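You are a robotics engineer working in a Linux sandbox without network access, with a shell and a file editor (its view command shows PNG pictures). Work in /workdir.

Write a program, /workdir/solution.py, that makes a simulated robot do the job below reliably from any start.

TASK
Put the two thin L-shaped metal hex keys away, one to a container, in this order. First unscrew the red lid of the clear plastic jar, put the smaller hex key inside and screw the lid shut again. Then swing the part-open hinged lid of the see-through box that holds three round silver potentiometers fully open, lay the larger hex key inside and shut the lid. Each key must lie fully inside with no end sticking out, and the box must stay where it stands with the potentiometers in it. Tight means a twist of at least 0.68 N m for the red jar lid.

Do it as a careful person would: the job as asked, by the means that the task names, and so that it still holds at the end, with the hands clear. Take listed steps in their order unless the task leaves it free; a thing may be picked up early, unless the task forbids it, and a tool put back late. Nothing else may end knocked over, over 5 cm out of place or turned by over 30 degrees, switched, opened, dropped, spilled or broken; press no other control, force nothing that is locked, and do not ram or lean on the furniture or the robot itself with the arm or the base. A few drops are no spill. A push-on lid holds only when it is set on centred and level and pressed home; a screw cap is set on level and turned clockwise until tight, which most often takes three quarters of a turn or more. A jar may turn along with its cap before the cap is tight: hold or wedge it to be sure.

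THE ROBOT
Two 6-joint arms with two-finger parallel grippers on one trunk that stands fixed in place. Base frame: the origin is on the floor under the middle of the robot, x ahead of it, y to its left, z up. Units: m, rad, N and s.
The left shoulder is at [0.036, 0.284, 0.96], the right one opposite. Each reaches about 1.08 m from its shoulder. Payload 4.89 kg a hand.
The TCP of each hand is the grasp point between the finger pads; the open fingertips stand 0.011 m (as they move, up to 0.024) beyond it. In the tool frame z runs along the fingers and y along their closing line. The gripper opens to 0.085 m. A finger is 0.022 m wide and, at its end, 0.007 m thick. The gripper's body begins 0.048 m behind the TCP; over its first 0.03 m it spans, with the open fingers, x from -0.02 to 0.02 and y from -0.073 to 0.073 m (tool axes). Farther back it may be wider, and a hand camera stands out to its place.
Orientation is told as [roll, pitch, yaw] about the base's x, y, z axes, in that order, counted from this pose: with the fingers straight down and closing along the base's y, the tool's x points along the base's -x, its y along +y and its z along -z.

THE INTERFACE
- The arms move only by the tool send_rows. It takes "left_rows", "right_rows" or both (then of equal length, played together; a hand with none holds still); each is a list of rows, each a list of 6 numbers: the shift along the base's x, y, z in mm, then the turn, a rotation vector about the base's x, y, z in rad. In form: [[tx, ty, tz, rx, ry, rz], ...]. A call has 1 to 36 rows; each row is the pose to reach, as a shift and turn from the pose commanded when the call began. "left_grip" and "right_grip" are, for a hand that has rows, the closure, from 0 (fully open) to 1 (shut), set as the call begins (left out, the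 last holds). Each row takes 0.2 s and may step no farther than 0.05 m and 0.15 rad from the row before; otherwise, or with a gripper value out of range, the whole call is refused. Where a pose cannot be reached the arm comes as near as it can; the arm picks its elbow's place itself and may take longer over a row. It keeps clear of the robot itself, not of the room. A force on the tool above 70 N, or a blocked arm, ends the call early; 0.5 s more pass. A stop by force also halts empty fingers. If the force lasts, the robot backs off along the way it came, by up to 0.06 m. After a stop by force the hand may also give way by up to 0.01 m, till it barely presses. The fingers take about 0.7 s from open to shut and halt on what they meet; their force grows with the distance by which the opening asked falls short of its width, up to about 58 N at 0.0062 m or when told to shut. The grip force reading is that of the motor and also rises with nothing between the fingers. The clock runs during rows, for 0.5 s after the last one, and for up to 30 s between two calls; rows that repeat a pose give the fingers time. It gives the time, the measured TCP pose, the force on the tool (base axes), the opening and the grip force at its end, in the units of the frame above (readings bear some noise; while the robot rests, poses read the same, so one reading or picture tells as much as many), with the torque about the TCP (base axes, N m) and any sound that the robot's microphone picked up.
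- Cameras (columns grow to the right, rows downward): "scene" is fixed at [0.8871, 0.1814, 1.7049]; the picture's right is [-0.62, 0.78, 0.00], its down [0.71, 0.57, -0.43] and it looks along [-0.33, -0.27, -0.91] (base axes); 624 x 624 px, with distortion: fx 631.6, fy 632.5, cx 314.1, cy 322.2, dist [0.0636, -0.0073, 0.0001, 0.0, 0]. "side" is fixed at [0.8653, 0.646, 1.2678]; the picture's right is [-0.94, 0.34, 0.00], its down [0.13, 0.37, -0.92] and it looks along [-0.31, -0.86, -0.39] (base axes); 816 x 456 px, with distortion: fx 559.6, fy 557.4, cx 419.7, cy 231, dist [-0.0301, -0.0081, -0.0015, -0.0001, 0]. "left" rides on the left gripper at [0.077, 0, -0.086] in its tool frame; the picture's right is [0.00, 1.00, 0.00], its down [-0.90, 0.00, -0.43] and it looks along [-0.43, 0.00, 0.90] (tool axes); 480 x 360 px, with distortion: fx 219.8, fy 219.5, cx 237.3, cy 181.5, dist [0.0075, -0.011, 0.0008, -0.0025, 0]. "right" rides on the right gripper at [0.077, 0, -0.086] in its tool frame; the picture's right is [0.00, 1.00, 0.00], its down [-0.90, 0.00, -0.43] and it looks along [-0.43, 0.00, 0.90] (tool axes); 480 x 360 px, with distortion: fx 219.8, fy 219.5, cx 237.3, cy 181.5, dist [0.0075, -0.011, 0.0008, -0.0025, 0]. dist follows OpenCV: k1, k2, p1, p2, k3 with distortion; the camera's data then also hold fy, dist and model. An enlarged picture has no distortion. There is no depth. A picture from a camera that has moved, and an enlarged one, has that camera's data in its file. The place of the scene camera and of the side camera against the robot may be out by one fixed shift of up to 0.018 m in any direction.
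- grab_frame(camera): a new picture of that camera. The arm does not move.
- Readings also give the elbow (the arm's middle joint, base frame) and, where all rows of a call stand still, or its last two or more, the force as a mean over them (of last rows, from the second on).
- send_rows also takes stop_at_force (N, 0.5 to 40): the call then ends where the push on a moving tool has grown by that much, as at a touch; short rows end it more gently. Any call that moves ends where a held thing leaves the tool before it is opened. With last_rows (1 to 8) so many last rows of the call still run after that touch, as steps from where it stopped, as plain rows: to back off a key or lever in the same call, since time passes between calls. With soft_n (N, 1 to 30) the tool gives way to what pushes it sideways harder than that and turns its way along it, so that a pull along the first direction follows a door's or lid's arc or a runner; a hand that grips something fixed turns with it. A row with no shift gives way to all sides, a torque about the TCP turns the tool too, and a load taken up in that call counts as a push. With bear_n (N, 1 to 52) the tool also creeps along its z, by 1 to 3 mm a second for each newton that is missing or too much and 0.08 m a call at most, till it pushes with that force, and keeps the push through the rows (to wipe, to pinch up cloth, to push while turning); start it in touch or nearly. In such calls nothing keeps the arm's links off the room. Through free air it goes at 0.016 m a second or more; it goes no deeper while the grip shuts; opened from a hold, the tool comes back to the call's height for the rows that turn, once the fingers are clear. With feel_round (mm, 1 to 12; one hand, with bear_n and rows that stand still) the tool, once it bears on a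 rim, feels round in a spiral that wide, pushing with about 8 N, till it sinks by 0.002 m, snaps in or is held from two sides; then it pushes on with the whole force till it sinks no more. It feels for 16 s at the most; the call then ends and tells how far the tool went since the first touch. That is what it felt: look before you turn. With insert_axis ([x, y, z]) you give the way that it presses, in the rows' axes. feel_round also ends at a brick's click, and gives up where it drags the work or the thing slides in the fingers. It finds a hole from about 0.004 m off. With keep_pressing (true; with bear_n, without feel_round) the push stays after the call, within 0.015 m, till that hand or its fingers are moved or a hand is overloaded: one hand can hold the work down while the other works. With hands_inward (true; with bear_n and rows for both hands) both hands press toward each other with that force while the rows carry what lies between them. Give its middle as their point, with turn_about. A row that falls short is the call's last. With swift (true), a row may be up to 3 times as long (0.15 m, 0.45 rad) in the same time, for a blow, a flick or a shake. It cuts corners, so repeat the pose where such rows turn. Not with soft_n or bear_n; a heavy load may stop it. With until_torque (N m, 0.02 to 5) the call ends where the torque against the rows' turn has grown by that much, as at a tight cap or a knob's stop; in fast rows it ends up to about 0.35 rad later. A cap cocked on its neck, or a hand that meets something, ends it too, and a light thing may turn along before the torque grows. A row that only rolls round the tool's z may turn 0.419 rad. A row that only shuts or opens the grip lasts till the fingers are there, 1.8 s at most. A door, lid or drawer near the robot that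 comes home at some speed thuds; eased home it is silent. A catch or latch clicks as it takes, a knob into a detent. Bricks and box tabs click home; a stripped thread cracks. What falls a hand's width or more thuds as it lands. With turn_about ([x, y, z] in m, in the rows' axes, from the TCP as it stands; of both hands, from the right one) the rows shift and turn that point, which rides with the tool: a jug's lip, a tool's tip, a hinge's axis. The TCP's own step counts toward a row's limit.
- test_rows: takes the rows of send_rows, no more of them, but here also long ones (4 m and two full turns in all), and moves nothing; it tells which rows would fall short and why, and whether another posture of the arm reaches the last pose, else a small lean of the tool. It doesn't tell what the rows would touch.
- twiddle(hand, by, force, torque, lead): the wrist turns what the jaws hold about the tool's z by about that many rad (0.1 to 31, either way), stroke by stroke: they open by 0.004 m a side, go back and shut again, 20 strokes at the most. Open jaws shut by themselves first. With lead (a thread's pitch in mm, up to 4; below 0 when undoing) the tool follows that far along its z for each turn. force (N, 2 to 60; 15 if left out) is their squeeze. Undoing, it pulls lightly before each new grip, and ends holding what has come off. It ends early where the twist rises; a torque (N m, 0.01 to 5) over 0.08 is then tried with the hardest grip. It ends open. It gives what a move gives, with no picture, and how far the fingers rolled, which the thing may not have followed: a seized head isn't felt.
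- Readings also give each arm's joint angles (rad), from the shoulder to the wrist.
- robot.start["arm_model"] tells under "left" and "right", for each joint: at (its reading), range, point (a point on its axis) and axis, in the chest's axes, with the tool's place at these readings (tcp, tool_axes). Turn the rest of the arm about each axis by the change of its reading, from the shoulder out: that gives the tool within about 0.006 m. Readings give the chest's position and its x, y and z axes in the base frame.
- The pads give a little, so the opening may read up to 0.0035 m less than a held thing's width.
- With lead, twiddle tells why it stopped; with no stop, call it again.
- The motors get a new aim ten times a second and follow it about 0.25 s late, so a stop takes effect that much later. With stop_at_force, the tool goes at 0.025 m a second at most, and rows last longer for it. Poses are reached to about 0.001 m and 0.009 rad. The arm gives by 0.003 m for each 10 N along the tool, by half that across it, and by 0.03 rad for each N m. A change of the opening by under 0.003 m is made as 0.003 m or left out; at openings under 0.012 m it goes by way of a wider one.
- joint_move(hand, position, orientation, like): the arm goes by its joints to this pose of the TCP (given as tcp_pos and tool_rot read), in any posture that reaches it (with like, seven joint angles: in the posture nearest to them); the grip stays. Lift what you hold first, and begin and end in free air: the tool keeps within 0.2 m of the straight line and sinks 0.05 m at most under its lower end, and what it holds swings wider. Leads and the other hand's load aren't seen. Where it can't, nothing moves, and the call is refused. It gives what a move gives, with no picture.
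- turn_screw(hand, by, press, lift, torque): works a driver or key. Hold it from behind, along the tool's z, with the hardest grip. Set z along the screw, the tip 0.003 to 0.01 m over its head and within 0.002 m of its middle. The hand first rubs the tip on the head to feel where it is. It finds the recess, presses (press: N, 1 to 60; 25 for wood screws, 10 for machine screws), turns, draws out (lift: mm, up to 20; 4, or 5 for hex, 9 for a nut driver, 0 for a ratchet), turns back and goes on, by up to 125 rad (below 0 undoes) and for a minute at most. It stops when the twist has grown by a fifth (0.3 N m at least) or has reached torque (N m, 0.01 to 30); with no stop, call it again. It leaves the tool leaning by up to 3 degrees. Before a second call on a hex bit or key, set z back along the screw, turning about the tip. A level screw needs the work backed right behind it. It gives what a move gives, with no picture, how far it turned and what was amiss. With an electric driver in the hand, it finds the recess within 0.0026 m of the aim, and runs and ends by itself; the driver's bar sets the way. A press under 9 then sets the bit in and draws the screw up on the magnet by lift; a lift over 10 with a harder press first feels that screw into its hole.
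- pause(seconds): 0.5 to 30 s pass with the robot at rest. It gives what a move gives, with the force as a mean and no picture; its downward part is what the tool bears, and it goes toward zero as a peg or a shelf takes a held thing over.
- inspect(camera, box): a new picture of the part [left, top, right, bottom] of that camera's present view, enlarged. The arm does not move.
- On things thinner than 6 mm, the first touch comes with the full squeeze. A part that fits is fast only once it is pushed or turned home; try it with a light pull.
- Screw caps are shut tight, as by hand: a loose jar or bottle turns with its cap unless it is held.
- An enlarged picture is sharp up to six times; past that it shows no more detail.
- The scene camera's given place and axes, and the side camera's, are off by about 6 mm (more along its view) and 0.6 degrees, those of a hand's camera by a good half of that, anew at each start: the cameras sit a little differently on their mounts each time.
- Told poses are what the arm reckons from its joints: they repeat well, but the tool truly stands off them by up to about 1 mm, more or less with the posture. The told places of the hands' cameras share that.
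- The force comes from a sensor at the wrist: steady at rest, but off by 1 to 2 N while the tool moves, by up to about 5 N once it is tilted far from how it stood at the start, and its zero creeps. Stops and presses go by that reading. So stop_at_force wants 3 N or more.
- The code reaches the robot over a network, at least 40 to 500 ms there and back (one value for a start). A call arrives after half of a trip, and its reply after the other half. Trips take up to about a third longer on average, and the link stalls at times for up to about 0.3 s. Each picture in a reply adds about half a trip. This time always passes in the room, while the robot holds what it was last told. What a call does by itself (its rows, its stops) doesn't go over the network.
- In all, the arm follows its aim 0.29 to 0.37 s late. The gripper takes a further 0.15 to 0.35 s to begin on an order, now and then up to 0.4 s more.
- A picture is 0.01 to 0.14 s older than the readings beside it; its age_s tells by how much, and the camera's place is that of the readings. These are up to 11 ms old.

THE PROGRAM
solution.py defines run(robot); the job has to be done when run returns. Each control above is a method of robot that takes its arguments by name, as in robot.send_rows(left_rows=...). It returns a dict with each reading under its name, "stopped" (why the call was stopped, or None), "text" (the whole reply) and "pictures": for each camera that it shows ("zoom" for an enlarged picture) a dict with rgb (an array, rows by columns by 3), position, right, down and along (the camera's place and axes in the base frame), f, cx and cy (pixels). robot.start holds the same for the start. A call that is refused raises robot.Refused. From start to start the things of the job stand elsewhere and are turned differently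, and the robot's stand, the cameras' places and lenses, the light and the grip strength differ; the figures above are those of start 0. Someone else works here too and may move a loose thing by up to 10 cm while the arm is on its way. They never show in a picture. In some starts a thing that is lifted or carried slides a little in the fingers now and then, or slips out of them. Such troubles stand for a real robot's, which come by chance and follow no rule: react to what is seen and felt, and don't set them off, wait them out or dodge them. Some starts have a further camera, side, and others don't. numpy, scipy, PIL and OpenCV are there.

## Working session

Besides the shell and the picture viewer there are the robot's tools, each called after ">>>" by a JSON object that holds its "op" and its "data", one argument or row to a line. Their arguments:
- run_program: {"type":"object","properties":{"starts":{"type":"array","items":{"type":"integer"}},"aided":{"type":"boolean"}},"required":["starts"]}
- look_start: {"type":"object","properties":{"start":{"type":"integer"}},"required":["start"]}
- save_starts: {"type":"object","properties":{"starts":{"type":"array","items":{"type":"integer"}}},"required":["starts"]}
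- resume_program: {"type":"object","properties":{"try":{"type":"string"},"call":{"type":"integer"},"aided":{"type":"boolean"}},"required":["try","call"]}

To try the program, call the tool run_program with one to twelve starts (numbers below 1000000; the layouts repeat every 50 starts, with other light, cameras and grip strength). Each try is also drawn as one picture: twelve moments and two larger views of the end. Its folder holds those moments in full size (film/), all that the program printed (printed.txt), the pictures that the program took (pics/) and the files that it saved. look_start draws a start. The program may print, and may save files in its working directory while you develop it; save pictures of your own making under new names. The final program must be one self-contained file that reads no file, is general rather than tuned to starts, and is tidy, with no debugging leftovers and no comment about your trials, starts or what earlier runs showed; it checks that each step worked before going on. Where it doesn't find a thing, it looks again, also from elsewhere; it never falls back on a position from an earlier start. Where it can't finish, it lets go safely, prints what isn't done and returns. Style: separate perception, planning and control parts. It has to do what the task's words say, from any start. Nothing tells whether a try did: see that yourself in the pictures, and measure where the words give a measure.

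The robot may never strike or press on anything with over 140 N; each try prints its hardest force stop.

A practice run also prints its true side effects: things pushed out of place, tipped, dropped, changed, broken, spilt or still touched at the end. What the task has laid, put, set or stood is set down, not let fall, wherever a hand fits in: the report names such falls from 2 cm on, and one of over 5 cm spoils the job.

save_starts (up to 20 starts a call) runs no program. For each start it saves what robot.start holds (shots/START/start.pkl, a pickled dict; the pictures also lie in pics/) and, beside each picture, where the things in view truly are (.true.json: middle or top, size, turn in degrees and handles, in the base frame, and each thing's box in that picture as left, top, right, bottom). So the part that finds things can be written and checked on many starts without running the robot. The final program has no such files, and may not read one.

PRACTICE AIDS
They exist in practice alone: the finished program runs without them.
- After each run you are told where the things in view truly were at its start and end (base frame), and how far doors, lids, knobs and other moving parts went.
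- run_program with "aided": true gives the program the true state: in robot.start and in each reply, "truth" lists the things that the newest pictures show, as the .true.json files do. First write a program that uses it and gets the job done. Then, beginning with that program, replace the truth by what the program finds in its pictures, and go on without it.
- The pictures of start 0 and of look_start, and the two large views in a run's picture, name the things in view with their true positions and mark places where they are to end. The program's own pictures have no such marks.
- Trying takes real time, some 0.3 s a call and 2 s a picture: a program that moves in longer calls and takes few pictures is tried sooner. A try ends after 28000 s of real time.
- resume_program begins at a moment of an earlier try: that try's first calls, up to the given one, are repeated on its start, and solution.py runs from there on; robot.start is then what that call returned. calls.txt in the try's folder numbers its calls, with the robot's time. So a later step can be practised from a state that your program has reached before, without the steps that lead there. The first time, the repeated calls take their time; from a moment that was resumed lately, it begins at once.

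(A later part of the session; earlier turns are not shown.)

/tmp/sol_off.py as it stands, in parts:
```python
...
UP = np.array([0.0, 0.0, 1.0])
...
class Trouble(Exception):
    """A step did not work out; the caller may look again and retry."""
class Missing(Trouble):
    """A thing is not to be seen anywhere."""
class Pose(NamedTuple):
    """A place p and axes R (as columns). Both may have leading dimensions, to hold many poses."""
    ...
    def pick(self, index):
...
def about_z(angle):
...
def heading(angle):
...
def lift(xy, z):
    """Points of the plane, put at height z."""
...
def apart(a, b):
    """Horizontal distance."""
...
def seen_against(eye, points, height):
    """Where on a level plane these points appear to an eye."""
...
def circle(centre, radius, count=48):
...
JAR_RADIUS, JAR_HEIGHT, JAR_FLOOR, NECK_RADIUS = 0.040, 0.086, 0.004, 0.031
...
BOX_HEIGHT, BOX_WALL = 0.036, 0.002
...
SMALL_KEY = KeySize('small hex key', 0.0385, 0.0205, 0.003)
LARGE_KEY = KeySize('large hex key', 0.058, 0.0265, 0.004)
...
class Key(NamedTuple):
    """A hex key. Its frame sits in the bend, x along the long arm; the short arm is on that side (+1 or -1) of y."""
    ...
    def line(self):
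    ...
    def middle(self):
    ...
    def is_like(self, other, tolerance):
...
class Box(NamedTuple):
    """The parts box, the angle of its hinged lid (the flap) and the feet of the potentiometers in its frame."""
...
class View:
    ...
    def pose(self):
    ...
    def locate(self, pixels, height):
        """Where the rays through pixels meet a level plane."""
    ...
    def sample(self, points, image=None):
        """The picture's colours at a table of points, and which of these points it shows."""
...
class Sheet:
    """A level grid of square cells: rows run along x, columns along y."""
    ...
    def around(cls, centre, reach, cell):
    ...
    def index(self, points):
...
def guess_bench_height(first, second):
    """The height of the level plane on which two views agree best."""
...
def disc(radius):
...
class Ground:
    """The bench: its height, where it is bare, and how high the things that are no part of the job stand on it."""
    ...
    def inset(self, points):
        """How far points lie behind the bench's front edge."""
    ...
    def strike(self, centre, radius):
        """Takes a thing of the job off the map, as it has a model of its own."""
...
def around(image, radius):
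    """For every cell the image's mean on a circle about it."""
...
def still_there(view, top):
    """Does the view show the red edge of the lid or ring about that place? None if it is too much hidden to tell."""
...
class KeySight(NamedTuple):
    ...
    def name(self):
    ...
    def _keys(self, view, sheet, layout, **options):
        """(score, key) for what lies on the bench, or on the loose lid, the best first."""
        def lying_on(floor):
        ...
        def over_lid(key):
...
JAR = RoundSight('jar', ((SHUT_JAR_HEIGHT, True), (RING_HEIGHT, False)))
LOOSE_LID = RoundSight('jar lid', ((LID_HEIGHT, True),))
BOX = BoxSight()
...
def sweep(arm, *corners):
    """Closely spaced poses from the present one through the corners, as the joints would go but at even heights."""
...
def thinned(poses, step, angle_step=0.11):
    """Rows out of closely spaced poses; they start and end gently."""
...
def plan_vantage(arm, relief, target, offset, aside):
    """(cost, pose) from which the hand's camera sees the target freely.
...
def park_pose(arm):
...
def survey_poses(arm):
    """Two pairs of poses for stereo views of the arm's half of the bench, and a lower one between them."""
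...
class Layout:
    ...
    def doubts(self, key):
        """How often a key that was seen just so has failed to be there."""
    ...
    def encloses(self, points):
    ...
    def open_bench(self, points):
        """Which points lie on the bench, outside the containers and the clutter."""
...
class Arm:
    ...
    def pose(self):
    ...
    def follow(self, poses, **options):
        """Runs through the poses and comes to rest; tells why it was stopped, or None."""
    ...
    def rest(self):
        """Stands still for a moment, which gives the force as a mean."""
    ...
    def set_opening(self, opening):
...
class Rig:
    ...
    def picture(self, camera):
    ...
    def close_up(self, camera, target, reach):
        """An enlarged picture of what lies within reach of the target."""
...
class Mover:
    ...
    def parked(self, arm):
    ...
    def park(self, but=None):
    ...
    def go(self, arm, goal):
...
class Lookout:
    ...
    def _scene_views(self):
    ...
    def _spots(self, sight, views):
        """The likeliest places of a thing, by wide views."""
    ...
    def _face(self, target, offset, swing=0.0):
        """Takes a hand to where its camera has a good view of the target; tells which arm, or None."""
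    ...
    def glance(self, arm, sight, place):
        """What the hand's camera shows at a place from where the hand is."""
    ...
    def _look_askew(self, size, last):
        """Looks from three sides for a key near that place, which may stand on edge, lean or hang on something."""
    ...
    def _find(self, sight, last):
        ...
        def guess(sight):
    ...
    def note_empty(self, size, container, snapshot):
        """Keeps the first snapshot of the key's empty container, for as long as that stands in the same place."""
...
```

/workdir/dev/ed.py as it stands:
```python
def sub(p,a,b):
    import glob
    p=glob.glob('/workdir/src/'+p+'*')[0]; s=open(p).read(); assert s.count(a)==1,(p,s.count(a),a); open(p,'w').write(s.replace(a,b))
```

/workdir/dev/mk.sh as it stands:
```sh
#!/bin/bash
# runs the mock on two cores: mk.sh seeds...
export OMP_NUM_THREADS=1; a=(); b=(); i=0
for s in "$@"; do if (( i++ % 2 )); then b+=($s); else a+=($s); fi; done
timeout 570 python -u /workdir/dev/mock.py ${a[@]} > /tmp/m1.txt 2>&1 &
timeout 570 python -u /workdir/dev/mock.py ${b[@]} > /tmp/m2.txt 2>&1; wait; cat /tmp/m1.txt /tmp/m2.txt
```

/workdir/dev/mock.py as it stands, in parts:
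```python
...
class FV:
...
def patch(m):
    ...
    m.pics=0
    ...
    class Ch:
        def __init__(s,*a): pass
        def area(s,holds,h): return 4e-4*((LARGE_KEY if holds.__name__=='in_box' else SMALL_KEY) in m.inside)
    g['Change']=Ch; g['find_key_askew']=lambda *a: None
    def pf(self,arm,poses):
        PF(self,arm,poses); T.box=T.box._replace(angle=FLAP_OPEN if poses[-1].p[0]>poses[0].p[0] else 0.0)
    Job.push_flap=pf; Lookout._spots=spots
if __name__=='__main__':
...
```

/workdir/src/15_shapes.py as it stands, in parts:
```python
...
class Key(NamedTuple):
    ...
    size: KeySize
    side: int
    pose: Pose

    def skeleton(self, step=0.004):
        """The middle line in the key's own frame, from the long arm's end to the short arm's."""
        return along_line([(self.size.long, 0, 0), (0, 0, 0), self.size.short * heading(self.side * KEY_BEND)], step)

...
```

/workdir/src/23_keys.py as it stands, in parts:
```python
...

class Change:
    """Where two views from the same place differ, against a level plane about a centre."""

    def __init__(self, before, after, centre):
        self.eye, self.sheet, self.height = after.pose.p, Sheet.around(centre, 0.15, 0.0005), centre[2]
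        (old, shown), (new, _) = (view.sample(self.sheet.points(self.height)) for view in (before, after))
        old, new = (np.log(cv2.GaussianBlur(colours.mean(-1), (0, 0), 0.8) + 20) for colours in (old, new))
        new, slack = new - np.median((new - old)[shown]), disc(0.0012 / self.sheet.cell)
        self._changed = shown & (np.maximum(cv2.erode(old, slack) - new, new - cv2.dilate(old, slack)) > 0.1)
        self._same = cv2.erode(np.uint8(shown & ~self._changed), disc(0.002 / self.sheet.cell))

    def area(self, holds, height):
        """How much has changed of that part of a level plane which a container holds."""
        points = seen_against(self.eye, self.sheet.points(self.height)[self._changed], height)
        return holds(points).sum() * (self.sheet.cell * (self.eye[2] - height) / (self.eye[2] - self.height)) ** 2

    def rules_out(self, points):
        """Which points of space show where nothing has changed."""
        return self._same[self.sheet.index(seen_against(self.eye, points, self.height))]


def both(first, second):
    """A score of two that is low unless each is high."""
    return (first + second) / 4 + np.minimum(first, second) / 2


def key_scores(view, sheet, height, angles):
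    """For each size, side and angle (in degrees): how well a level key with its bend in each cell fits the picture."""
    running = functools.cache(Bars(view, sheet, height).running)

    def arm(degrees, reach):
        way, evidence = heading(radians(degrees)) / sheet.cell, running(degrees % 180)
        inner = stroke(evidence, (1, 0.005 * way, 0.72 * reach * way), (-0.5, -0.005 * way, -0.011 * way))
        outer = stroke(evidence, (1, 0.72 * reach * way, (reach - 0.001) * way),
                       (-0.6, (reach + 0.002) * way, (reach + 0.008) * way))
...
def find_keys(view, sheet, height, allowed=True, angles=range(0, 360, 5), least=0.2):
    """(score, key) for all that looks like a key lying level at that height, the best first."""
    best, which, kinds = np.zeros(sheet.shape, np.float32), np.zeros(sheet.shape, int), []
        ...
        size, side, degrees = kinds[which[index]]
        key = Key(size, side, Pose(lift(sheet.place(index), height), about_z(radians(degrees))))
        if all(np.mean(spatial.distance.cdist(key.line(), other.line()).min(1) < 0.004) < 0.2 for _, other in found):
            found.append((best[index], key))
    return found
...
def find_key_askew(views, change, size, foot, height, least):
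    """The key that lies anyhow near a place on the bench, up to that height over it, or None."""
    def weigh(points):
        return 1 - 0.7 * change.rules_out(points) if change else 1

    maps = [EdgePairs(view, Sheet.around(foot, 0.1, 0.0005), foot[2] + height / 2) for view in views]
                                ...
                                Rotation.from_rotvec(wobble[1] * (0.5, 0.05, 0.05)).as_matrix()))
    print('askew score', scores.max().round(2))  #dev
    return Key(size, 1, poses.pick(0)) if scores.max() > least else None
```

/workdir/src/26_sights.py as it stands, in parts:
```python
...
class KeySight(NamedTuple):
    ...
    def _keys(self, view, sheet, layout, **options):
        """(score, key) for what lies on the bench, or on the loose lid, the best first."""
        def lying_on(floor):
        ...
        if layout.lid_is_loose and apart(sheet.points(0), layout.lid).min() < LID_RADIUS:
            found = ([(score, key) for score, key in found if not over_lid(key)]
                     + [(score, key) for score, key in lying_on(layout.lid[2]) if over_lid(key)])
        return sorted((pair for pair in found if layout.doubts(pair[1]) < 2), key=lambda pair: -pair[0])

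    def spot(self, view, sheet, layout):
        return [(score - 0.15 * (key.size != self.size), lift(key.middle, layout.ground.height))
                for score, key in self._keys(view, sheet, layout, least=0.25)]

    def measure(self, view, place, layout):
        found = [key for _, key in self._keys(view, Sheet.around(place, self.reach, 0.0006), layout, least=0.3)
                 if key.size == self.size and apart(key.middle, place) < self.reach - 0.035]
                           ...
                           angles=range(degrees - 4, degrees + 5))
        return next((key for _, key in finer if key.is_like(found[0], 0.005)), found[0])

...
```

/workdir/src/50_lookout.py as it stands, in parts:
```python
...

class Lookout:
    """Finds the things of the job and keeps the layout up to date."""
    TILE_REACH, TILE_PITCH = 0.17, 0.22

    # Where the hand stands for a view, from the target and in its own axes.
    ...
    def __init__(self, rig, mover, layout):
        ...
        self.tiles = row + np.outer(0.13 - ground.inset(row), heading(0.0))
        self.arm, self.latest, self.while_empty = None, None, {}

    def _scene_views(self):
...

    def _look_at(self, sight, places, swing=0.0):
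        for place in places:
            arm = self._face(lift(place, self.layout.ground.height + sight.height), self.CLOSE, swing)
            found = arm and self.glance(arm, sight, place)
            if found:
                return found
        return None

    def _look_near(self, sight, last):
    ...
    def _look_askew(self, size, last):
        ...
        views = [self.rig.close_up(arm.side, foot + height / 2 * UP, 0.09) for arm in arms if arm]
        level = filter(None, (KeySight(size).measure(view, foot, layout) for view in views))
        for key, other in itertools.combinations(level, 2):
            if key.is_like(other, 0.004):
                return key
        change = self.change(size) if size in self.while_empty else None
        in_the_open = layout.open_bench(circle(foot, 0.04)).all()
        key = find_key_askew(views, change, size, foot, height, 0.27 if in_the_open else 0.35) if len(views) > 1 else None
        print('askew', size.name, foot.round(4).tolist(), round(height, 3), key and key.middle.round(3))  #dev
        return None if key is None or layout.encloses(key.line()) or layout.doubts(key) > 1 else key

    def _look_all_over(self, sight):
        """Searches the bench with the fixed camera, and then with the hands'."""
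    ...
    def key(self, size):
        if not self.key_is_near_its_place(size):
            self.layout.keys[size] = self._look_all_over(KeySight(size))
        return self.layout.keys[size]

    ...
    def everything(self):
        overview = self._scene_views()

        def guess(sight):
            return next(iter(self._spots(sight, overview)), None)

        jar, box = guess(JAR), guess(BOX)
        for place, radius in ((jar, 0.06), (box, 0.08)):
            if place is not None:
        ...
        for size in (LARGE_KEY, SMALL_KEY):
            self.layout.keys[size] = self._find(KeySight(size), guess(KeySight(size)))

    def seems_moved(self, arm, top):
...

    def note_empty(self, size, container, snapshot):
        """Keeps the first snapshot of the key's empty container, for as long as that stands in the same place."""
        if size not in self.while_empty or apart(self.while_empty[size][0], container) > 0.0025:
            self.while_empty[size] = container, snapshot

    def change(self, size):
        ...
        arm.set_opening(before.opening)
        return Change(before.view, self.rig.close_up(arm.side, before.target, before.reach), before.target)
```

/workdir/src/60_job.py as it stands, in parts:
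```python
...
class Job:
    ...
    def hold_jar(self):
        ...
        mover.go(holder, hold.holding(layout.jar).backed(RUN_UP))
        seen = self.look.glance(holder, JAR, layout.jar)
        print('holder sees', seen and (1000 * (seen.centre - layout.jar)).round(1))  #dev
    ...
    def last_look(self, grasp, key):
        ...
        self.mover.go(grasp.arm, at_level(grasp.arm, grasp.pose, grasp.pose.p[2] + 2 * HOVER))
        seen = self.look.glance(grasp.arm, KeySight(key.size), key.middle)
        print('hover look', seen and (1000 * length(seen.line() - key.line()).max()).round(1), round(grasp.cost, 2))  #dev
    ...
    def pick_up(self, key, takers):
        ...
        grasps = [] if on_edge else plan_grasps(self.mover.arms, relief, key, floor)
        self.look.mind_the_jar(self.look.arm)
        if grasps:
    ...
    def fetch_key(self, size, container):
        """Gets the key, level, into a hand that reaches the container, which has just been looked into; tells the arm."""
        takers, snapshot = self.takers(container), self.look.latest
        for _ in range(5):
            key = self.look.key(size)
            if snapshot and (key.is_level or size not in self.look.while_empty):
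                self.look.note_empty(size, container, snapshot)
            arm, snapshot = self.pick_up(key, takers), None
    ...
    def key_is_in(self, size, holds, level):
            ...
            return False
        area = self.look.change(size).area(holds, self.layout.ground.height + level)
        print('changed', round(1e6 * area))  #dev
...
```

```bash
cd /workdir && cp -r src /tmp/src_028 && cat > /tmp/e1.py <<'E'
exec(open('/workdir/dev/ed.py').read())
sub('15','''    side: int
    pose: Pose

    def skeleton''','''    side: int
    pose: Pose
    score: float = 0.0

    def skeleton''')
s=open('src/23_keys.py').read()
a=s.index('class Change:'); b=s.index('def both(')
s=s[:a]+'''class Change:
    """Where views from one place, in pairs of before and after, differ against a level plane."""

    def __init__(self, pairs, sheet, height):
        self.eye, self.sheet, self.height = pairs[0][1].pose.p, sheet, height
        self._changed = np.any([self._differences(pair) for pair in pairs], 0)
        self._near = cv2.dilate(np.uint8(self._changed), disc(0.0025 / sheet.cell))

    def _differences(self, pair):
        (old, shown), (new, _) = (view.sample(self.sheet.points(self.height)) for view in pair)
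        old, new = (np.log(cv2.GaussianBlur(colours.mean(-1), (0, 0), 0.8) + 20) for colours in (old, new))
        new, slack = new - np.median((new - old)[shown]), disc(0.0012 / self.sheet.cell)
        return shown & (np.maximum(cv2.erode(old, slack) - new, new - cv2.dilate(old, slack)) > 0.1)

    def area(self, holds, height):
        """How much has changed of that part of a level plane which a container holds."""
        points = seen_against(self.eye, self.sheet.points(self.height)[self._changed], height)
        return holds(points).sum() * (self.sheet.cell * (self.eye[2] - height) / (self.eye[2] - self.height)) ** 2

    def touches(self, points):
        """Which points of space show where something has changed."""
        return self._near[self.sheet.index(seen_against(self.eye, points, self.height))]

    def covers(self, key):
        return self.touches(key.line()).mean() > 0.6

    def places(self):
        """The middles of the changed patches that are as large as a key or larger, the largest first."""
        _, _, boxes, middles = cv2.connectedComponentsWithStats(self._near)
        areas = boxes[1:, cv2.CC_STAT_AREA] * self.sheet.cell ** 2
        return lift(self.sheet.place(middles[1:, ::-1]), self.height)[np.argsort(-areas)[:(areas > 2e-4).sum()]]


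'''+s[b:]
open('src/23_keys.py','w').write(s)
sub('23','''    """(score, key) for all that looks like a key lying level at that height, the best first."""''','''    """All that looks like a key lying level at that height, the best first."""''')
sub('23','''        key = Key(size, side, Pose(lift(sheet.place(index), height), about_z(radians(degrees))))
        if all(np.mean(spatial.distance.cdist(key.line(), other.line()).min(1) < 0.004) < 0.2 for _, other in found):
            found.append((best[index], key))''','''        key = Key(size, side, Pose(lift(sheet.place(index), height), about_z(radians(degrees))), best[index])
        if all(np.mean(spatial.distance.cdist(key.line(), other.line()).min(1) < 0.004) < 0.2 for other in found):
            found.append(key)''')
sub('23','''    """The key that lies anyhow near a place on the bench, up to that height over it, or None."""
    def weigh(points):
        return 1 - 0.7 * change.rules_out(points) if change else 1
''','''    """The key that has come to lie anyhow near a place on the bench, up to that height over it, or None."""
    def weigh(points):
        return 0.3 + 0.7 * change.touches(points)
''')
sub('23','''    print('askew score', scores.max().round(2))  #dev
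    return Key(size, 1, poses.pick(0)) if scores.max() > least else None''','''    print('askew score', scores.max().round(2))  #dev
    return Key(size, 1, poses.pick(0), scores.max()) if scores.max() > least else None''')
sub('26','''        """(score, key) for what lies on the bench, or on the loose lid, the best first."""''','''        """What looks like a key on the bench, or on the loose lid, the best first."""''')
sub('26','''            found = ([(score, key) for score, key in found if not over_lid(key)]
                     + [(score, key) for score, key in lying_on(layout.lid[2]) if over_lid(key)])
        return sorted((pair for pair in found if layout.doubts(pair[1]) < 2), key=lambda pair: -pair[0])''','''            found = [*itertools.filterfalse(over_lid, found), *filter(over_lid, lying_on(layout.lid[2]))]
        return sorted((key for key in found if layout.doubts(key) < 2), key=lambda key: -key.score)''')
sub('26','''        return [(score - 0.15 * (key.size != self.size), lift(key.middle, layout.ground.height))
                for score, key in self._keys(view, sheet, layout, least=0.25)]''','''        return [(key.score - 0.15 * (key.size != self.size), lift(key.middle, layout.ground.height))
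                for key in self._keys(view, sheet, layout, least=0.25)]''')
sub('26','''        found = [key for _, key in self._keys(''','''        found = [key for key in self._keys(''')
sub('26','''next((key for _, key in finer''','''next((key for key in finer''')

sub('50','''        self.arm, self.latest, self.while_empty = None, None, {}
''','''        self.arm, self.latest, self.while_empty, self.before = None, None, {}, {}
''')
sub('50','''    def _look_at(self, sight, places, swing=0.0):
        for place in places:
            arm = self._face(lift(place, self.layout.ground.height + sight.height), self.CLOSE, swing)
            found = arm and self.glance(arm, sight, place)
            if found:
                return found
        return None
''','''    def _news(self, size):
        """What the fixed camera shows to have changed on the bench since that key was first about to be taken."""
        pairs = [(old, new) for (_, old), (_, new) in zip(self.before[size].views, self._scene_views())]
        sheet = Sheet(self.tiles.min(0) - self.TILE_REACH, self.tiles.max(0) + self.TILE_REACH, 0.0007)
        return Change(pairs, sheet, self.layout.ground.height)

    def _without_decoys(self, keys, news):
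        """Once a key has left its place, it is none of the things that lie as they did before."""
        return [key for key in keys if news.covers(key) or not news.covers(self.before[key.size].key)]

    def _likeliest(self, size, keys):
        """The first of these finds that is clear to see or was expected, or else the best of the rest."""
        known, unsure = self.layout.keys.get(size), []
        for key in keys:
            print('find', round(float(key.score), 2), key.middle.round(3)) if key.score < 0.45 else 0  #dev
            if key.score > self.CLEAR_SCORE or (known and key.is_like(known, 0.006)):
                return key
            unsure.append(key)
        if unsure and size in self.before:
            unsure = self._without_decoys(unsure, self._news(size))
            print('not decoys', len(unsure))  #dev
        return max(unsure, key=lambda key: key.score, default=None)

    def _look_at(self, sight, places, swing=0.0):
        """The thing as a close view of one of these places shows it, or None."""
        def look(place):
            arm = self._face(lift(place, self.layout.ground.height + sight.height), self.CLOSE, swing)
            return arm and self.glance(arm, sight, place)

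        finds = filter(None, map(look, places))
        return self._likeliest(sight.size, finds) if isinstance(sight, KeySight) else next(finds, None)
''')
sub('50','''    TILE_REACH, TILE_PITCH = 0.17, 0.22
''','''    TILE_REACH, TILE_PITCH, CLEAR_SCORE = 0.17, 0.22, 0.45
''')
sub('50','''        level = filter(None, (KeySight(size).measure(view, foot, layout) for view in views))
        for key, other in itertools.combinations(level, 2):
            if key.is_like(other, 0.004):
                return key
        change = self.change(size) if size in self.while_empty else None
        in_the_open = layout.open_bench(circle(foot, 0.04)).all()
        key = find_key_askew(views, change, size, foot, height, 0.27 if in_the_open else 0.35) if len(views) > 1 else None
''','''        level, news = filter(None, (KeySight(size).measure(view, foot, layout) for view in views)), self._news(size)
        for key, other in itertools.combinations(self._without_decoys(level, news), 2):
            if key.is_like(other, 0.004):
                return key
        least = 0.27 if layout.open_bench(circle(foot, 0.04)).all() else 0.35
        key = find_key_askew(views, news, size, foot, height, least) if len(views) > 1 else None
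''')
sub('50','''    def _look_all_over(self, sight):''','''    def _look_where_changed(self, size):
        """Looks for a key at the other places where something has come or gone."""
        places = [place for place in self._news(size).places()
                  if not self.layout.encloses(place) and apart(place, self.before[size].key.middle) > 0.01][:3]
        print('changed places', np.round(places, 3).tolist())  #dev
        finds = (self._look_at(KeySight(size), [place]) or self._look_askew(size, place) for place in places)
        return next(filter(None, finds), None)

    def _look_all_over(self, sight):''')
sub('50','''            self.layout.keys[size] = self._look_all_over(KeySight(size))
''','''            self.layout.keys[size] = self._look_where_changed(size) or self._look_all_over(KeySight(size))
''')
sub('50','''            self.layout.keys[size] = self._find(KeySight(size), guess(KeySight(size)))
''','''            sight = KeySight(size)
            key = self._look_at(sight, self._spots(sight, overview)) or self._look_all_over(sight)
            self.layout.keys[size], self.before[size] = key, Overview(overview, key)
''')
sub('50','''        def guess(sight):
            return next(iter(self._spots(sight, overview)), None)

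        jar, box = guess(JAR), guess(BOX)
''','''        jar, box = (next(iter(self._spots(sight, overview)), None) for sight in (JAR, BOX))
''')
sub('50','''        overview = self._scene_views()

        jar, box''','''        overview = self._scene_views()
        jar, box''')
sub('50','''class Lookout:''','''class Overview(NamedTuple):
    """The fixed camera's views of the bench, and where a key lies in them."""
    views: list
    key: Key


class Lookout:''')
sub('50','''    def note_empty(self, size, container, snapshot):
        """Keeps the first snapshot of the key's empty container, for as long as that stands in the same place."""
        if size not in self.while_empty or apart(self.while_empty[size][0], container) > 0.0025:
            self.while_empty[size] = container, snapshot
''','''    def note_empty(self, key, container, snapshot):
        """Keeps the first snapshot of the key's empty container, for as long as that stands in the same place."""
        first = self.while_empty.get(key.size)
        if first is None or (key.is_level and apart(first[0], container) > 0.0025):
            self.while_empty[key.size] = container, snapshot
            if key.is_level:
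                self.before[key.size] = Overview(self._scene_views(), key)
''')
sub('50','''        return Change(before.view, self.rig.close_up(arm.side, before.target, before.reach), before.target)''','''        after = self.rig.close_up(arm.side, before.target, before.reach)
        return Change([(before.view, after)], Sheet.around(before.target, 0.15, 0.0005), before.target[2])''')
sub('60','''            if snapshot and (key.is_level or size not in self.look.while_empty):
                self.look.note_empty(size, container, snapshot)''','''            if snapshot:
                self.look.note_empty(key, container, snapshot)''')
s=open('dev/mock.py').read()
s=s.replace("        def __init__(s,*a): pass\n","        def __init__(s,*a): pass\n        def covers(s,k): return True\n        def places(s): return [lift(k.middle,0.86) for k in T.keys.values()]\n")
open('dev/mock.py','w').write(s)
E
python /tmp/e1.py && cat > /tmp/b5.py <<'E'
exec(open('/workdir/dev/off.py').read())
V,L=load2('028_start88'); g=L.ground
L.box=Box(Pose(np.array([0.82,-0.02,g.height]),np.eye(3)),2.1,np.zeros((3,3)))
for k in [k for k in V if isinstance(k,int) and 333<k<460 and 'glance' in V[k].tag]:
    v=V[k]; c=v.locate(v.size/2,g.height)
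    print(k,c,[(round(float(key.score),2),key.size.name[:5],key.middle) for key in KeySight(LARGE_KEY)._keys(v,Sheet.around(c,0.06,0.0006),L,least=0.28)])
for run,first in (('024_start12',172),('024_start13',179),('025_start19',434),('026_start76',192),('028_start82',495)):
    V,L=load2(run); g=L.ground
    S=[v for v in V.values() if '_scene_views' in v.tag]; A=S[:4]; B=[V[first+i] for i in range(4)]
    row = lift(np.column_stack([np.zeros(4), 0.22 * (np.arange(4) - 1.7)]), g.height)
    tiles = row + np.outer(0.13 - g.inset(row), heading(0.0)); t=time.time()
    c=Change(list(zip(A,B)),Sheet(tiles.min(0)-0.17,tiles.max(0)+0.17,0.0007),g.height)
    print(run,round(time.time()-t,1),c.places()[:,:2].round(3).tolist(),{n[:5]:(np.round(A[0].truth[n]['centre'],3).tolist(),np.round(B[0].truth[n]['centre'],3).tolist()) for n in ('small hex key','large hex key') if n in A[0].truth and n in B[0].truth})
E
python /tmp/b5.py
```

```text
334 [ 0.8104 -0.0188  0.8606] []
337 [ 0.8003 -0.0353  0.8606] []
339 [ 0.9619 -0.0378  0.8606] [(0.6, 'large', array([ 0.9699, -0.0399,  0.8626])), (0.29, 'small', array([ 0.9531, -0.0179,  0.8626]))]
341 [ 0.8511 -0.0032  0.8606] []
343 [ 0.9716 -0.04    0.8606] [(0.48, 'large', array([ 0.9683, -0.    ,  0.8626])), (0.48, 'large', array([ 0.9694, -0.0396,  0.8626]))]
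346 [ 0.9705 -0.04    0.8606] [(0.47, 'large', array([0.9684, 0.    , 0.8626])), (0.45, 'small', array([ 0.9592, -0.0374,  0.8626]))]
348 [ 0.9698 -0.0392  0.8606] [(0.48, 'large', array([ 0.9683, -0.0004,  0.8626])), (0.45, 'large', array([ 0.9694, -0.04  ,  0.8626]))]
351 [ 1.126  -0.173   0.8606] []
362 [ 0.8504 -0.0053  0.8606] []
364 [0.9761 0.0167 0.8606] [(0.4, 'small', array([ 0.9576, -0.0165,  0.8626]))]
367 [ 0.9612 -0.0391  0.8606] [(0.4, 'large', array([ 0.9687, -0.0411,  0.8626])), (0.39, 'large', array([ 0.9687, -0.0015,  0.8626]))]
380 [0.9912 0.0144 0.8606] [(0.29, 'large', array([ 0.973 , -0.0137,  0.8626]))]
383 [ 0.9617 -0.039   0.8606] [(0.39, 'large', array([ 0.9686, -0.0009,  0.8626])), (0.38, 'small', array([ 0.9598, -0.0389,  0.8626]))]
388 [1.079  0.1337 0.8606] []
401 [ 0.8508 -0.0049  0.8606] []
403 [1.0003 0.0222 0.8606] [(0.28, 'small', array([1.0343, 0.0007, 0.8626]))]
406 [ 0.9616 -0.0395  0.8606] [(0.51, 'large', array([ 0.9695, -0.0397,  0.8626])), (0.47, 'large', array([ 0.9685, -0.0008,  0.8626]))]
419 [0.9827 0.0145 0.8606] [(0.38, 'small', array([ 0.9576, -0.0168,  0.8626]))]
422 [ 0.9721 -0.0021  0.8606] [(0.48, 'small', array([ 0.9624, -0.0404,  0.8626]))]
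424 [ 0.9617 -0.0396  0.8606] [(0.51, 'large', array([ 0.9691, -0.0398,  0.8626])), (0.48, 'large', array([ 0.968 , -0.0002,  0.8626]))]
434 [ 0.8513 -0.0051  0.8606] []
436 [0.9838 0.0117 0.8606] [(0.36, 'small', array([ 0.9575, -0.0161,  0.8626]))]
439 [ 0.9619 -0.0399  0.8606] [(0.48, 'small', array([ 0.9602, -0.038 ,  0.8626])), (0.44, 'large', array([ 0.9694, -0.0006,  0.8626]))]
444 [1.1138 0.1266 0.8606] []
024_start12 0.4 [[0.802, 0.238], [0.738, 0.086]] {'small': ([0.741, -0.304, 0.862], [0.741, -0.304, 0.862]), 'large': ([0.796, 0.235, 0.862], [0.735, 0.081, 0.886])}
024_start13 0.4 [[0.853, 0.021], [0.781, 0.213], [0.906, 0.028], [0.875, 0.062], [0.907, 0.073]] {'small': ([0.792, -0.047, 0.862], [0.792, -0.047, 0.862]), 'large': ([0.775, 0.211, 0.862], [0.843, 0.016, 0.89])}
025_start19 0.4 [[0.728, -0.313], [0.755, -0.195], [0.858, -0.156], [0.728, 0.071], [0.836, 0.232], [0.695, -0.05]] {'small': ([0.691, -0.053, 0.862], [0.763, -0.321, 0.862]), 'large': ([0.838, 0.229, 0.862], [0.722, 0.067, 0.869])}
026_start76 0.4 [[0.821, -0.11], [0.734, -0.262], [0.738, -0.099]] {'small': ([0.871, -0.07, 0.862], [0.748, -0.121, 0.866]), 'large': ([0.849, 0.169, 0.862], [0.849, 0.169, 0.862])}
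028_start82 0.5 [[0.732, -0.31], [0.814, -0.171], [0.738, -0.149], [0.804, -0.174]] {'small': ([0.761, -0.07, 0.862], [0.761, -0.07, 0.862]), 'large': ([0.628, 0.191, 0.862], [0.628, 0.191, 0.862])}
```

```bash
cd /workdir && cat > /tmp/b6.py <<'E'
exec(open('/workdir/dev/off.py').read())
ims=[]
for run,k in (('028_start88',339),('028_start82',43)):
    V,L=load2(run); g=L.ground
    v=V[k]; c=v.locate(v.size/2,g.height); sh=Sheet.around(c,0.08,0.0004); P=sh.points(g.height)
    col,_=v.sample(P); col=bgr(col); idx=g.sheet.index(P)
    col[g.tops[idx]>0]=(col[g.tops[idx]>0]*0.6+(0,0,100)).astype(np.uint8); col[g.bare[idx]]=(col[g.bare[idx]]*0.7+(0,60,0)).astype(np.uint8)
    for key in KeySight(LARGE_KEY)._keys(v,Sheet.around(c,0.06,0.0006),L,least=0.3):
        for p in key.line(): i=sh.index(p); cv2.circle(col,(int(i[1]),int(i[0])),2,(255,0,0),-1)
    ims.append(topview(col))
show(ims,size=450,cols=2)
E
python /tmp/b6.py
```

```text
(no output)
```

View /tmp/m.png

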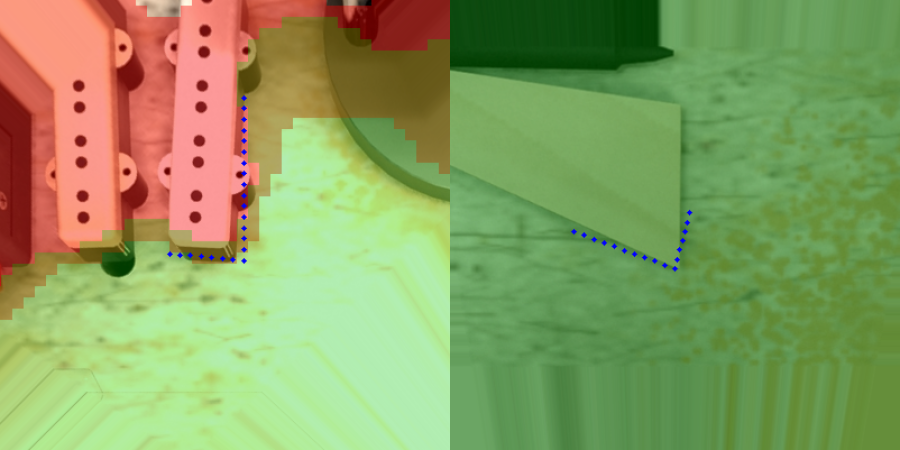

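```bash
cd /workdir && cat > src/50_lookout.py <<'E'
# ======================================================================================
# Looking: perception and control together
# ======================================================================================

def survey(rig):
    """Shows the bench to the hands' cameras from high up, corrects all cameras by it, and gives the ground."""
    for arm in rig.arms.values():
        arm.set_opening(0.02)
        arm.follow(thinned(sweep(arm, park_pose(arm)), 0.04))
    scene, views = rig.picture('scene'), []
    for arm in rig.arms.values():
        for pose in survey_poses(arm):
            arm.follow(thinned(sweep(arm, pose), 0.04))
            views.append(rig.picture(arm.side))
        arm.follow(thinned(sweep(arm, park_pose(arm)), 0.04))
    corrections, height = calibrate(views, scene, guess_bench_height(*views[:2]))
    rig.corrections.update(corrections)
    return Ground([views[first:first + 2] for first in (0, 3, 5, 8)], height)


class Snapshot(NamedTuple):
    """A close view of a place, and how the hand stood for it."""
    view: View
    target: np.ndarray
    reach: float
    pose: Pose
    opening: float


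class Overview(NamedTuple):
    """The fixed camera's views of the bench, and where a key lies in them."""
    views: list
    key: Key


class Eyes:
    """Takes the views: wide ones of the tiles that cover the front of the bench, and close ones of a place."""
    TILE_REACH, TILE_PITCH = 0.17, 0.22

    # Where the hand stands for a view, from the target and in its own axes.
    CLOSE, FAR = (-0.06, 0.0, -0.125), (-0.06, 0.0, -0.24)
    SLANTED = (-0.07, 0.09, -0.11), (0.02, 0.0, -0.11), (-0.07, -0.09, -0.11)

    def __init__(self, rig, mover, layout):
        self.rig, self.mover, self.layout = rig, mover, layout
        row = lift(np.column_stack([np.zeros(4), self.TILE_PITCH * (np.arange(4) - 1.7)]), layout.ground.height)
        self.tiles = row + np.outer(0.13 - layout.ground.inset(row), heading(0.0))
        self.arm, self.latest = None, None

    def _face(self, target, offset, swing=0.0):
        """Takes a hand to where its camera has a good view of the target; tells which arm, or None."""
        relief, options = self.mover.relief(), []
        for arm in self.mover.free_arms:
            cost, pose = plan_vantage(arm, relief, target, offset, swing)
            options.append((cost + 3 * apart(target, arm.chain.base) + 0.4 * self.mover.parked(arm), arm, pose))
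        cost, arm, pose = min(options, key=lambda option: option[0])
        if np.isinf(cost):
            return None
        self.mover.go(arm, pose)
        return arm

    def scene_views(self):
        self.mover.park()
        return [(tile, self.rig.close_up('scene', tile, self.TILE_REACH)) for tile in self.tiles]

    def hand_views(self):
        arms = ((tile, self._face(tile, self.FAR)) for tile in self.tiles)
        return [(tile, self.rig.close_up(arm.side, tile, self.TILE_REACH)) for tile, arm in arms if arm]

    def slanted_views(self, target):
        arms = (self._face(target, offset) for offset in self.SLANTED)
        return [self.rig.close_up(arm.side, target, 0.09) for arm in arms if arm]

    def changes_since(self, scene_views):
        pairs = [(old, new) for (_, old), (_, new) in zip(scene_views, self.scene_views())]
        sheet = Sheet(self.tiles.min(0) - self.TILE_REACH, self.tiles.max(0) + self.TILE_REACH, 0.0007)
        return Change(pairs, sheet, self.layout.ground.height)

    def change_since(self, snapshot):
        """Takes the snapshot once more, and tells what has changed."""
        arm = self.rig.arms[snapshot.view.camera]
        self.mover.go(arm, snapshot.pose)
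        arm.set_opening(snapshot.opening)
        pair = snapshot.view, self.rig.close_up(arm.side, snapshot.target, snapshot.reach)
        return Change([pair], Sheet.around(snapshot.target, 0.15, 0.0005), snapshot.target[2])

    def spots(self, sight, views):
        """The likeliest places of a thing, by wide views."""
        found = [spot for middle, view in views
                 for spot in sight.spot(view, Sheet.around(middle, self.TILE_REACH, 0.001), self.layout)]
        places = [place for _, place in sorted(found, key=lambda spot: -spot[0])]
        return [place for count, place in enumerate(places)
                if all(apart(place, other) > 0.015 for other in places[:count])][:3]

    def glance(self, arm, sight, place):
        """What the hand's camera shows at a place from where the hand is."""
        place = lift(place, self.layout.ground.height)
        target = place + sight.height * UP
        view = self.rig.close_up(arm.side, target, sight.reach)
        self.arm, self.latest = arm, Snapshot(view, target, sight.reach, arm.pose, arm.opening)
        return sight.measure(view, place, self.layout)

    def finds(self, sight, places, swing=0.0):
        """The thing, each time that a close view of one of the places shows it."""
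        for place in places:
            arm = self._face(lift(place, self.layout.ground.height + sight.height), self.CLOSE, swing)
            found = arm and self.glance(arm, sight, place)
            if found:
                yield found

    def finds_near(self, sight, place):
        """Looks at the place, and then round about it."""
        yield from self.finds(sight, [place])
        if self.arm:
            wide = self.rig.close_up(self.arm.side, place, self.TILE_REACH)
            yield from self.finds(sight, self.spots(sight, [(place, wide)])[:2])

    def finds_all_over(self, sight):
        """Searches the bench with the fixed camera, and then with the hands'."""
        for views, swing in ((self.scene_views, 1.2), (self.hand_views, -1.2)):
            yield from self.finds(sight, self.spots(sight, views()), swing)
        self.layout.doubted.clear()
        raise Missing(f'the {sight.name} is not to be seen')


class KeySearch:
    """One search for a key that has been seen before, and that may have been dropped, pushed or put elsewhere."""

    def __init__(self, eyes, before):
        self.eyes, self.layout, self.before = eyes, eyes.layout, before
        self.sight, self.known = KeySight(before.key.size), eyes.layout.keys.get(before.key.size)

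    @functools.cached_property
    def _change(self):
        return self.eyes.changes_since(self.before.views)

    def _is_credible(self, key):
        """Once a key has left its place, it is none of the things that lie as they did before."""
        if self.known and key.is_like(self.known, 0.006):
            return True
        print('find', round(float(key.score), 2), key.middle.round(3), self._change.covers(key))  #dev
        return self._change.covers(key) or not self._change.covers(self.before.key)

    def _changed_places(self):
        """The other places where something has come or gone, outside the containers."""
        print('changed places', self._change.places()[:, :2].round(3).tolist())  #dev
        return [place for place in self._change.places()
                if not self.layout.encloses(place) and apart(place, self.before.key.middle) > 0.008][:3]

    def _level(self, places):
        return next(filter(self._is_credible, self.eyes.finds(self.sight, places)), None)

    def _askew(self, place):
        """Looks from three sides for the key near a place, where it may stand on edge, lean or hang on something."""
        layout, foot = self.layout, lift(place, self.layout.ground.height)
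        height = 0.025 + (JAR_HEIGHT if apart(foot, layout.jar) < 2 * JAR_RADIUS else BOX_HEIGHT)
        views = self.eyes.slanted_views(foot + height / 2 * UP)
        level = filter(None, (self.sight.measure(view, foot, layout) for view in views))
        for key, other in itertools.combinations(level, 2):
            if key.is_like(other, 0.004) and self._is_credible(key):
                return key
        least = 0.27 if layout.open_bench(circle(foot, 0.04)).all() else 0.35
        key = find_key_askew(views, self._change, self.sight.size, foot, height, least) if len(views) > 1 else None
        print('askew', self.sight.name, foot.round(4).tolist(), round(height, 3), key and key.middle.round(3))  #dev
        return None if key is None or layout.encloses(key.line()) or layout.doubts(key) > 1 else key

    def near(self):
        """The key at or near the place where it is thought to be, or None."""
        found = self.known and (self._level([self.known.middle]) or self._level(self._changed_places()))
        if self.known and (not found or self.layout.doubts(found)):
            return self._askew((found or self.known).middle) or found
        return found

    def anywhere(self):
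        return (self.near() or next(filter(None, map(self._askew, self._changed_places())), None)
                or next(filter(self._is_credible, self.eyes.finds_all_over(self.sight))))


class Lookout:
    """Finds the things of the job and keeps the layout up to date."""

    def __init__(self, rig, mover, layout):
        self.rig, self.layout, self.eyes = rig, layout, Eyes(rig, mover, layout)
        self.while_empty, self.before = {}, {}

    def _find(self, sight, last):
        near = () if last is None else self.eyes.finds_near(sight, last)
        return next(itertools.chain(near, self.eyes.finds_all_over(sight)))

    def _first_find(self, sight, scene_views):
        """The first key at its likeliest places that is clear to see, or else the best one."""
        finds = []
        for key in self.eyes.finds(sight, self.eyes.spots(sight, scene_views)):
            finds.append(key)
            print('first find', round(float(key.score), 2), key.middle.round(3)) if key.score <= 0.45 else 0  #dev
            if key.score > 0.45:
                break
        return max(finds, key=lambda key: key.score) if finds else self._find(sight, None)

    def everything(self):
        views = self.eyes.scene_views()
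        jar, box = (next(iter(self.eyes.spots(sight, views)), None) for sight in (JAR, BOX))
        for place, radius in ((jar, 0.06), (box, 0.08)):
            if place is not None:
                self.layout.ground.strike(place, radius)
        self.jar(jar)
        self.layout.jar_home = self.layout.jar
        self.box(box)
        for size in (LARGE_KEY, SMALL_KEY):
            self.layout.keys[size] = self._first_find(KeySight(size), views)
            self.before[size] = Overview(views, self.layout.keys[size])

    def jar(self, guess=None):
        layout = self.layout
        centre, covered = self._find(JAR, guess if layout.jar is None else layout.jar)
        layout.jar = lift(centre, layout.ground.height)
        layout.lid = centre if covered else None if layout.jar_covered else layout.lid

    def loose_lid(self):
        self.layout.lid = self._find(LOOSE_LID, self.layout.lid).centre

    def box(self, guess=None):
        layout = self.layout
        layout.box = self._find(BOX, layout.box.pose.p if layout.box else guess)

    def key(self, size):
        self.layout.keys[size] = KeySearch(self.eyes, self.before[size]).anywhere()
        return self.layout.keys[size]

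    def key_is_near_its_place(self, size):
        found = KeySearch(self.eyes, self.before[size]).near()
        if found:
            self.layout.keys[size] = found
        return bool(found)

    def key_is_anywhere(self, size):
        try:
            return bool(self.key(size))
        except Missing:
            return False

    def seems_moved(self, arm, top):
        """A quick look at the lid or the jar's ring, through the hand's camera or else through the fixed one."""
        verdicts = (still_there(self.rig.close_up(camera, top, JAR.reach), top) for camera in (arm.side, 'scene'))
        return next((not there for there in verdicts if there is not None), False)

    def mind_the_jar(self, arm):
        """Makes sure, before a hand goes low, that nobody has put the jar into its way."""
        before = self.layout.jar
        if self.seems_moved(arm, self.layout.jar_top):
            print('jar seems moved')  #dev
            self.jar()
            if apart(before, self.layout.jar) > 0.004:
                raise Trouble('the jar has been moved')

    def note_empty(self, key, container, snapshot):
        """Keeps views of how things stand before the key goes into its container, for as long as that stays put."""
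        first = self.while_empty.get(key.size)
        if first is None or (key.is_level and apart(first[0], container) > 0.0025):
            self.while_empty[key.size] = container, snapshot
            if key.is_level:
                self.before[key.size] = Overview(self.eyes.scene_views(), key)

    def change_in_container(self, size):
        return self.eyes.change_since(self.while_empty[size][1])
E
cat > /tmp/e2.py <<'E'
exec(open('/workdir/dev/ed.py').read())
sub('60','self.look.glance(holder','self.look.eyes.glance(holder')
sub('60','self.look.glance(grasp.arm','self.look.eyes.glance(grasp.arm')
sub('60','mind_the_jar(self.look.arm)','mind_the_jar(self.look.eyes.arm)')
sub('60','self.look.latest','self.look.eyes.latest')
sub('60','self.look.change(size)','self.look.change_in_container(size)')
sub('26','''        return sorted((key for key in found if layout.doubts(key) < 2), key=lambda key: -key.score)''','''        found = [key for key in found if layout.open_bench(key.line()).mean() > 0.6 and layout.doubts(key) < 2]
        return sorted(found, key=lambda key: -key.score)''')
s=open('dev/mock.py').read()
s=s.replace("Lookout._spots=spots","Eyes.spots=spots").replace("def places(s): return [lift(k.middle,0.86) for k in T.keys.values()]","def places(s): return np.array([lift(k.middle,0.86) for k in T.keys.values()]).reshape(-1,3)")
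open('dev/mock.py','w').write(s)
E
python /tmp/e2.py; grep -n "skip\|tag" dev/rec.py; SLIP=0.3 dev/mk.sh 0 1 2 3 4 5 6 7
```

```text
10:        s._r=robot; s.Refused=robot.Refused; s.start={k:v for k,v in robot.start.items() if k!='truth'}; s.truth={}; s.log=[]; s.state={}; s.n=0; s.tag=None; _R[0]=s
24:        s.log.append(dict(call=s.n,name=name,kw={k:(v if 'rows' not in k else (len(v),v[-1])) for k,v in kw.items()},state={k:v for k,v in s.state.items() if k!='arm_model'},truth=dict(s.truth),tag='/'.join(st[::-1]),text=o.get('text','')[:1500],
0 171 calls 46 pics 1567 rows 8s 2   
2 184 calls 58 pics 1638 rows 10s 2   
4 176 calls 46 pics 1704 rows 9s 2   
6 187 calls 55 pics 1752 rows 10s 2   
1 169 calls 46 pics 1505 rows 8s 2   
3 187 calls 56 pics 1695 rows 10s 2   
5 250 calls 85 pics 2451 rows 16s 2   
7 166 calls 46 pics 1421 rows 8s 2   
```

```bash
cd /workdir && cat > /tmp/b7.py <<'E'
exec(open('/workdir/dev/off.py').read())
ims=[]
for f in sorted(glob.glob('runs/02[678]*/log.pkl'))[::2][:18]:
    run=f.split('/')[1]
    V,L=load2(run); g=L.ground
    S=[v for v in V.values() if '_scene_views' in v.tag][:4]
    sh=Sheet((0.55,-0.56),(1.0,0.48),0.002); P=sh.points(g.height); out=np.zeros((*sh.shape,3),np.uint8); out[:]=(255,0,0)
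    for v in S:
        col,m=v.sample(P); out[m]=bgr(col)[m]
    lids=[v for v in V.values() if 'loose_lid' in v.tag]
    if lids:
        c=lids[0].locate(lids[0].size/2,g.height+0.018); i=sh.index(c); cv2.circle(out,(int(i[1]),int(i[0])),18,(0,255,255),2)
    ims.append(topview(out))
while len(ims)%3: ims.append(ims[0]*0)
cv2.imwrite('/tmp/m.png',np.vstack([np.hstack(ims[i:i+3]) for i in range(0,len(ims),3)]))
E
python /tmp/b7.py
```

```text
(no output)
```

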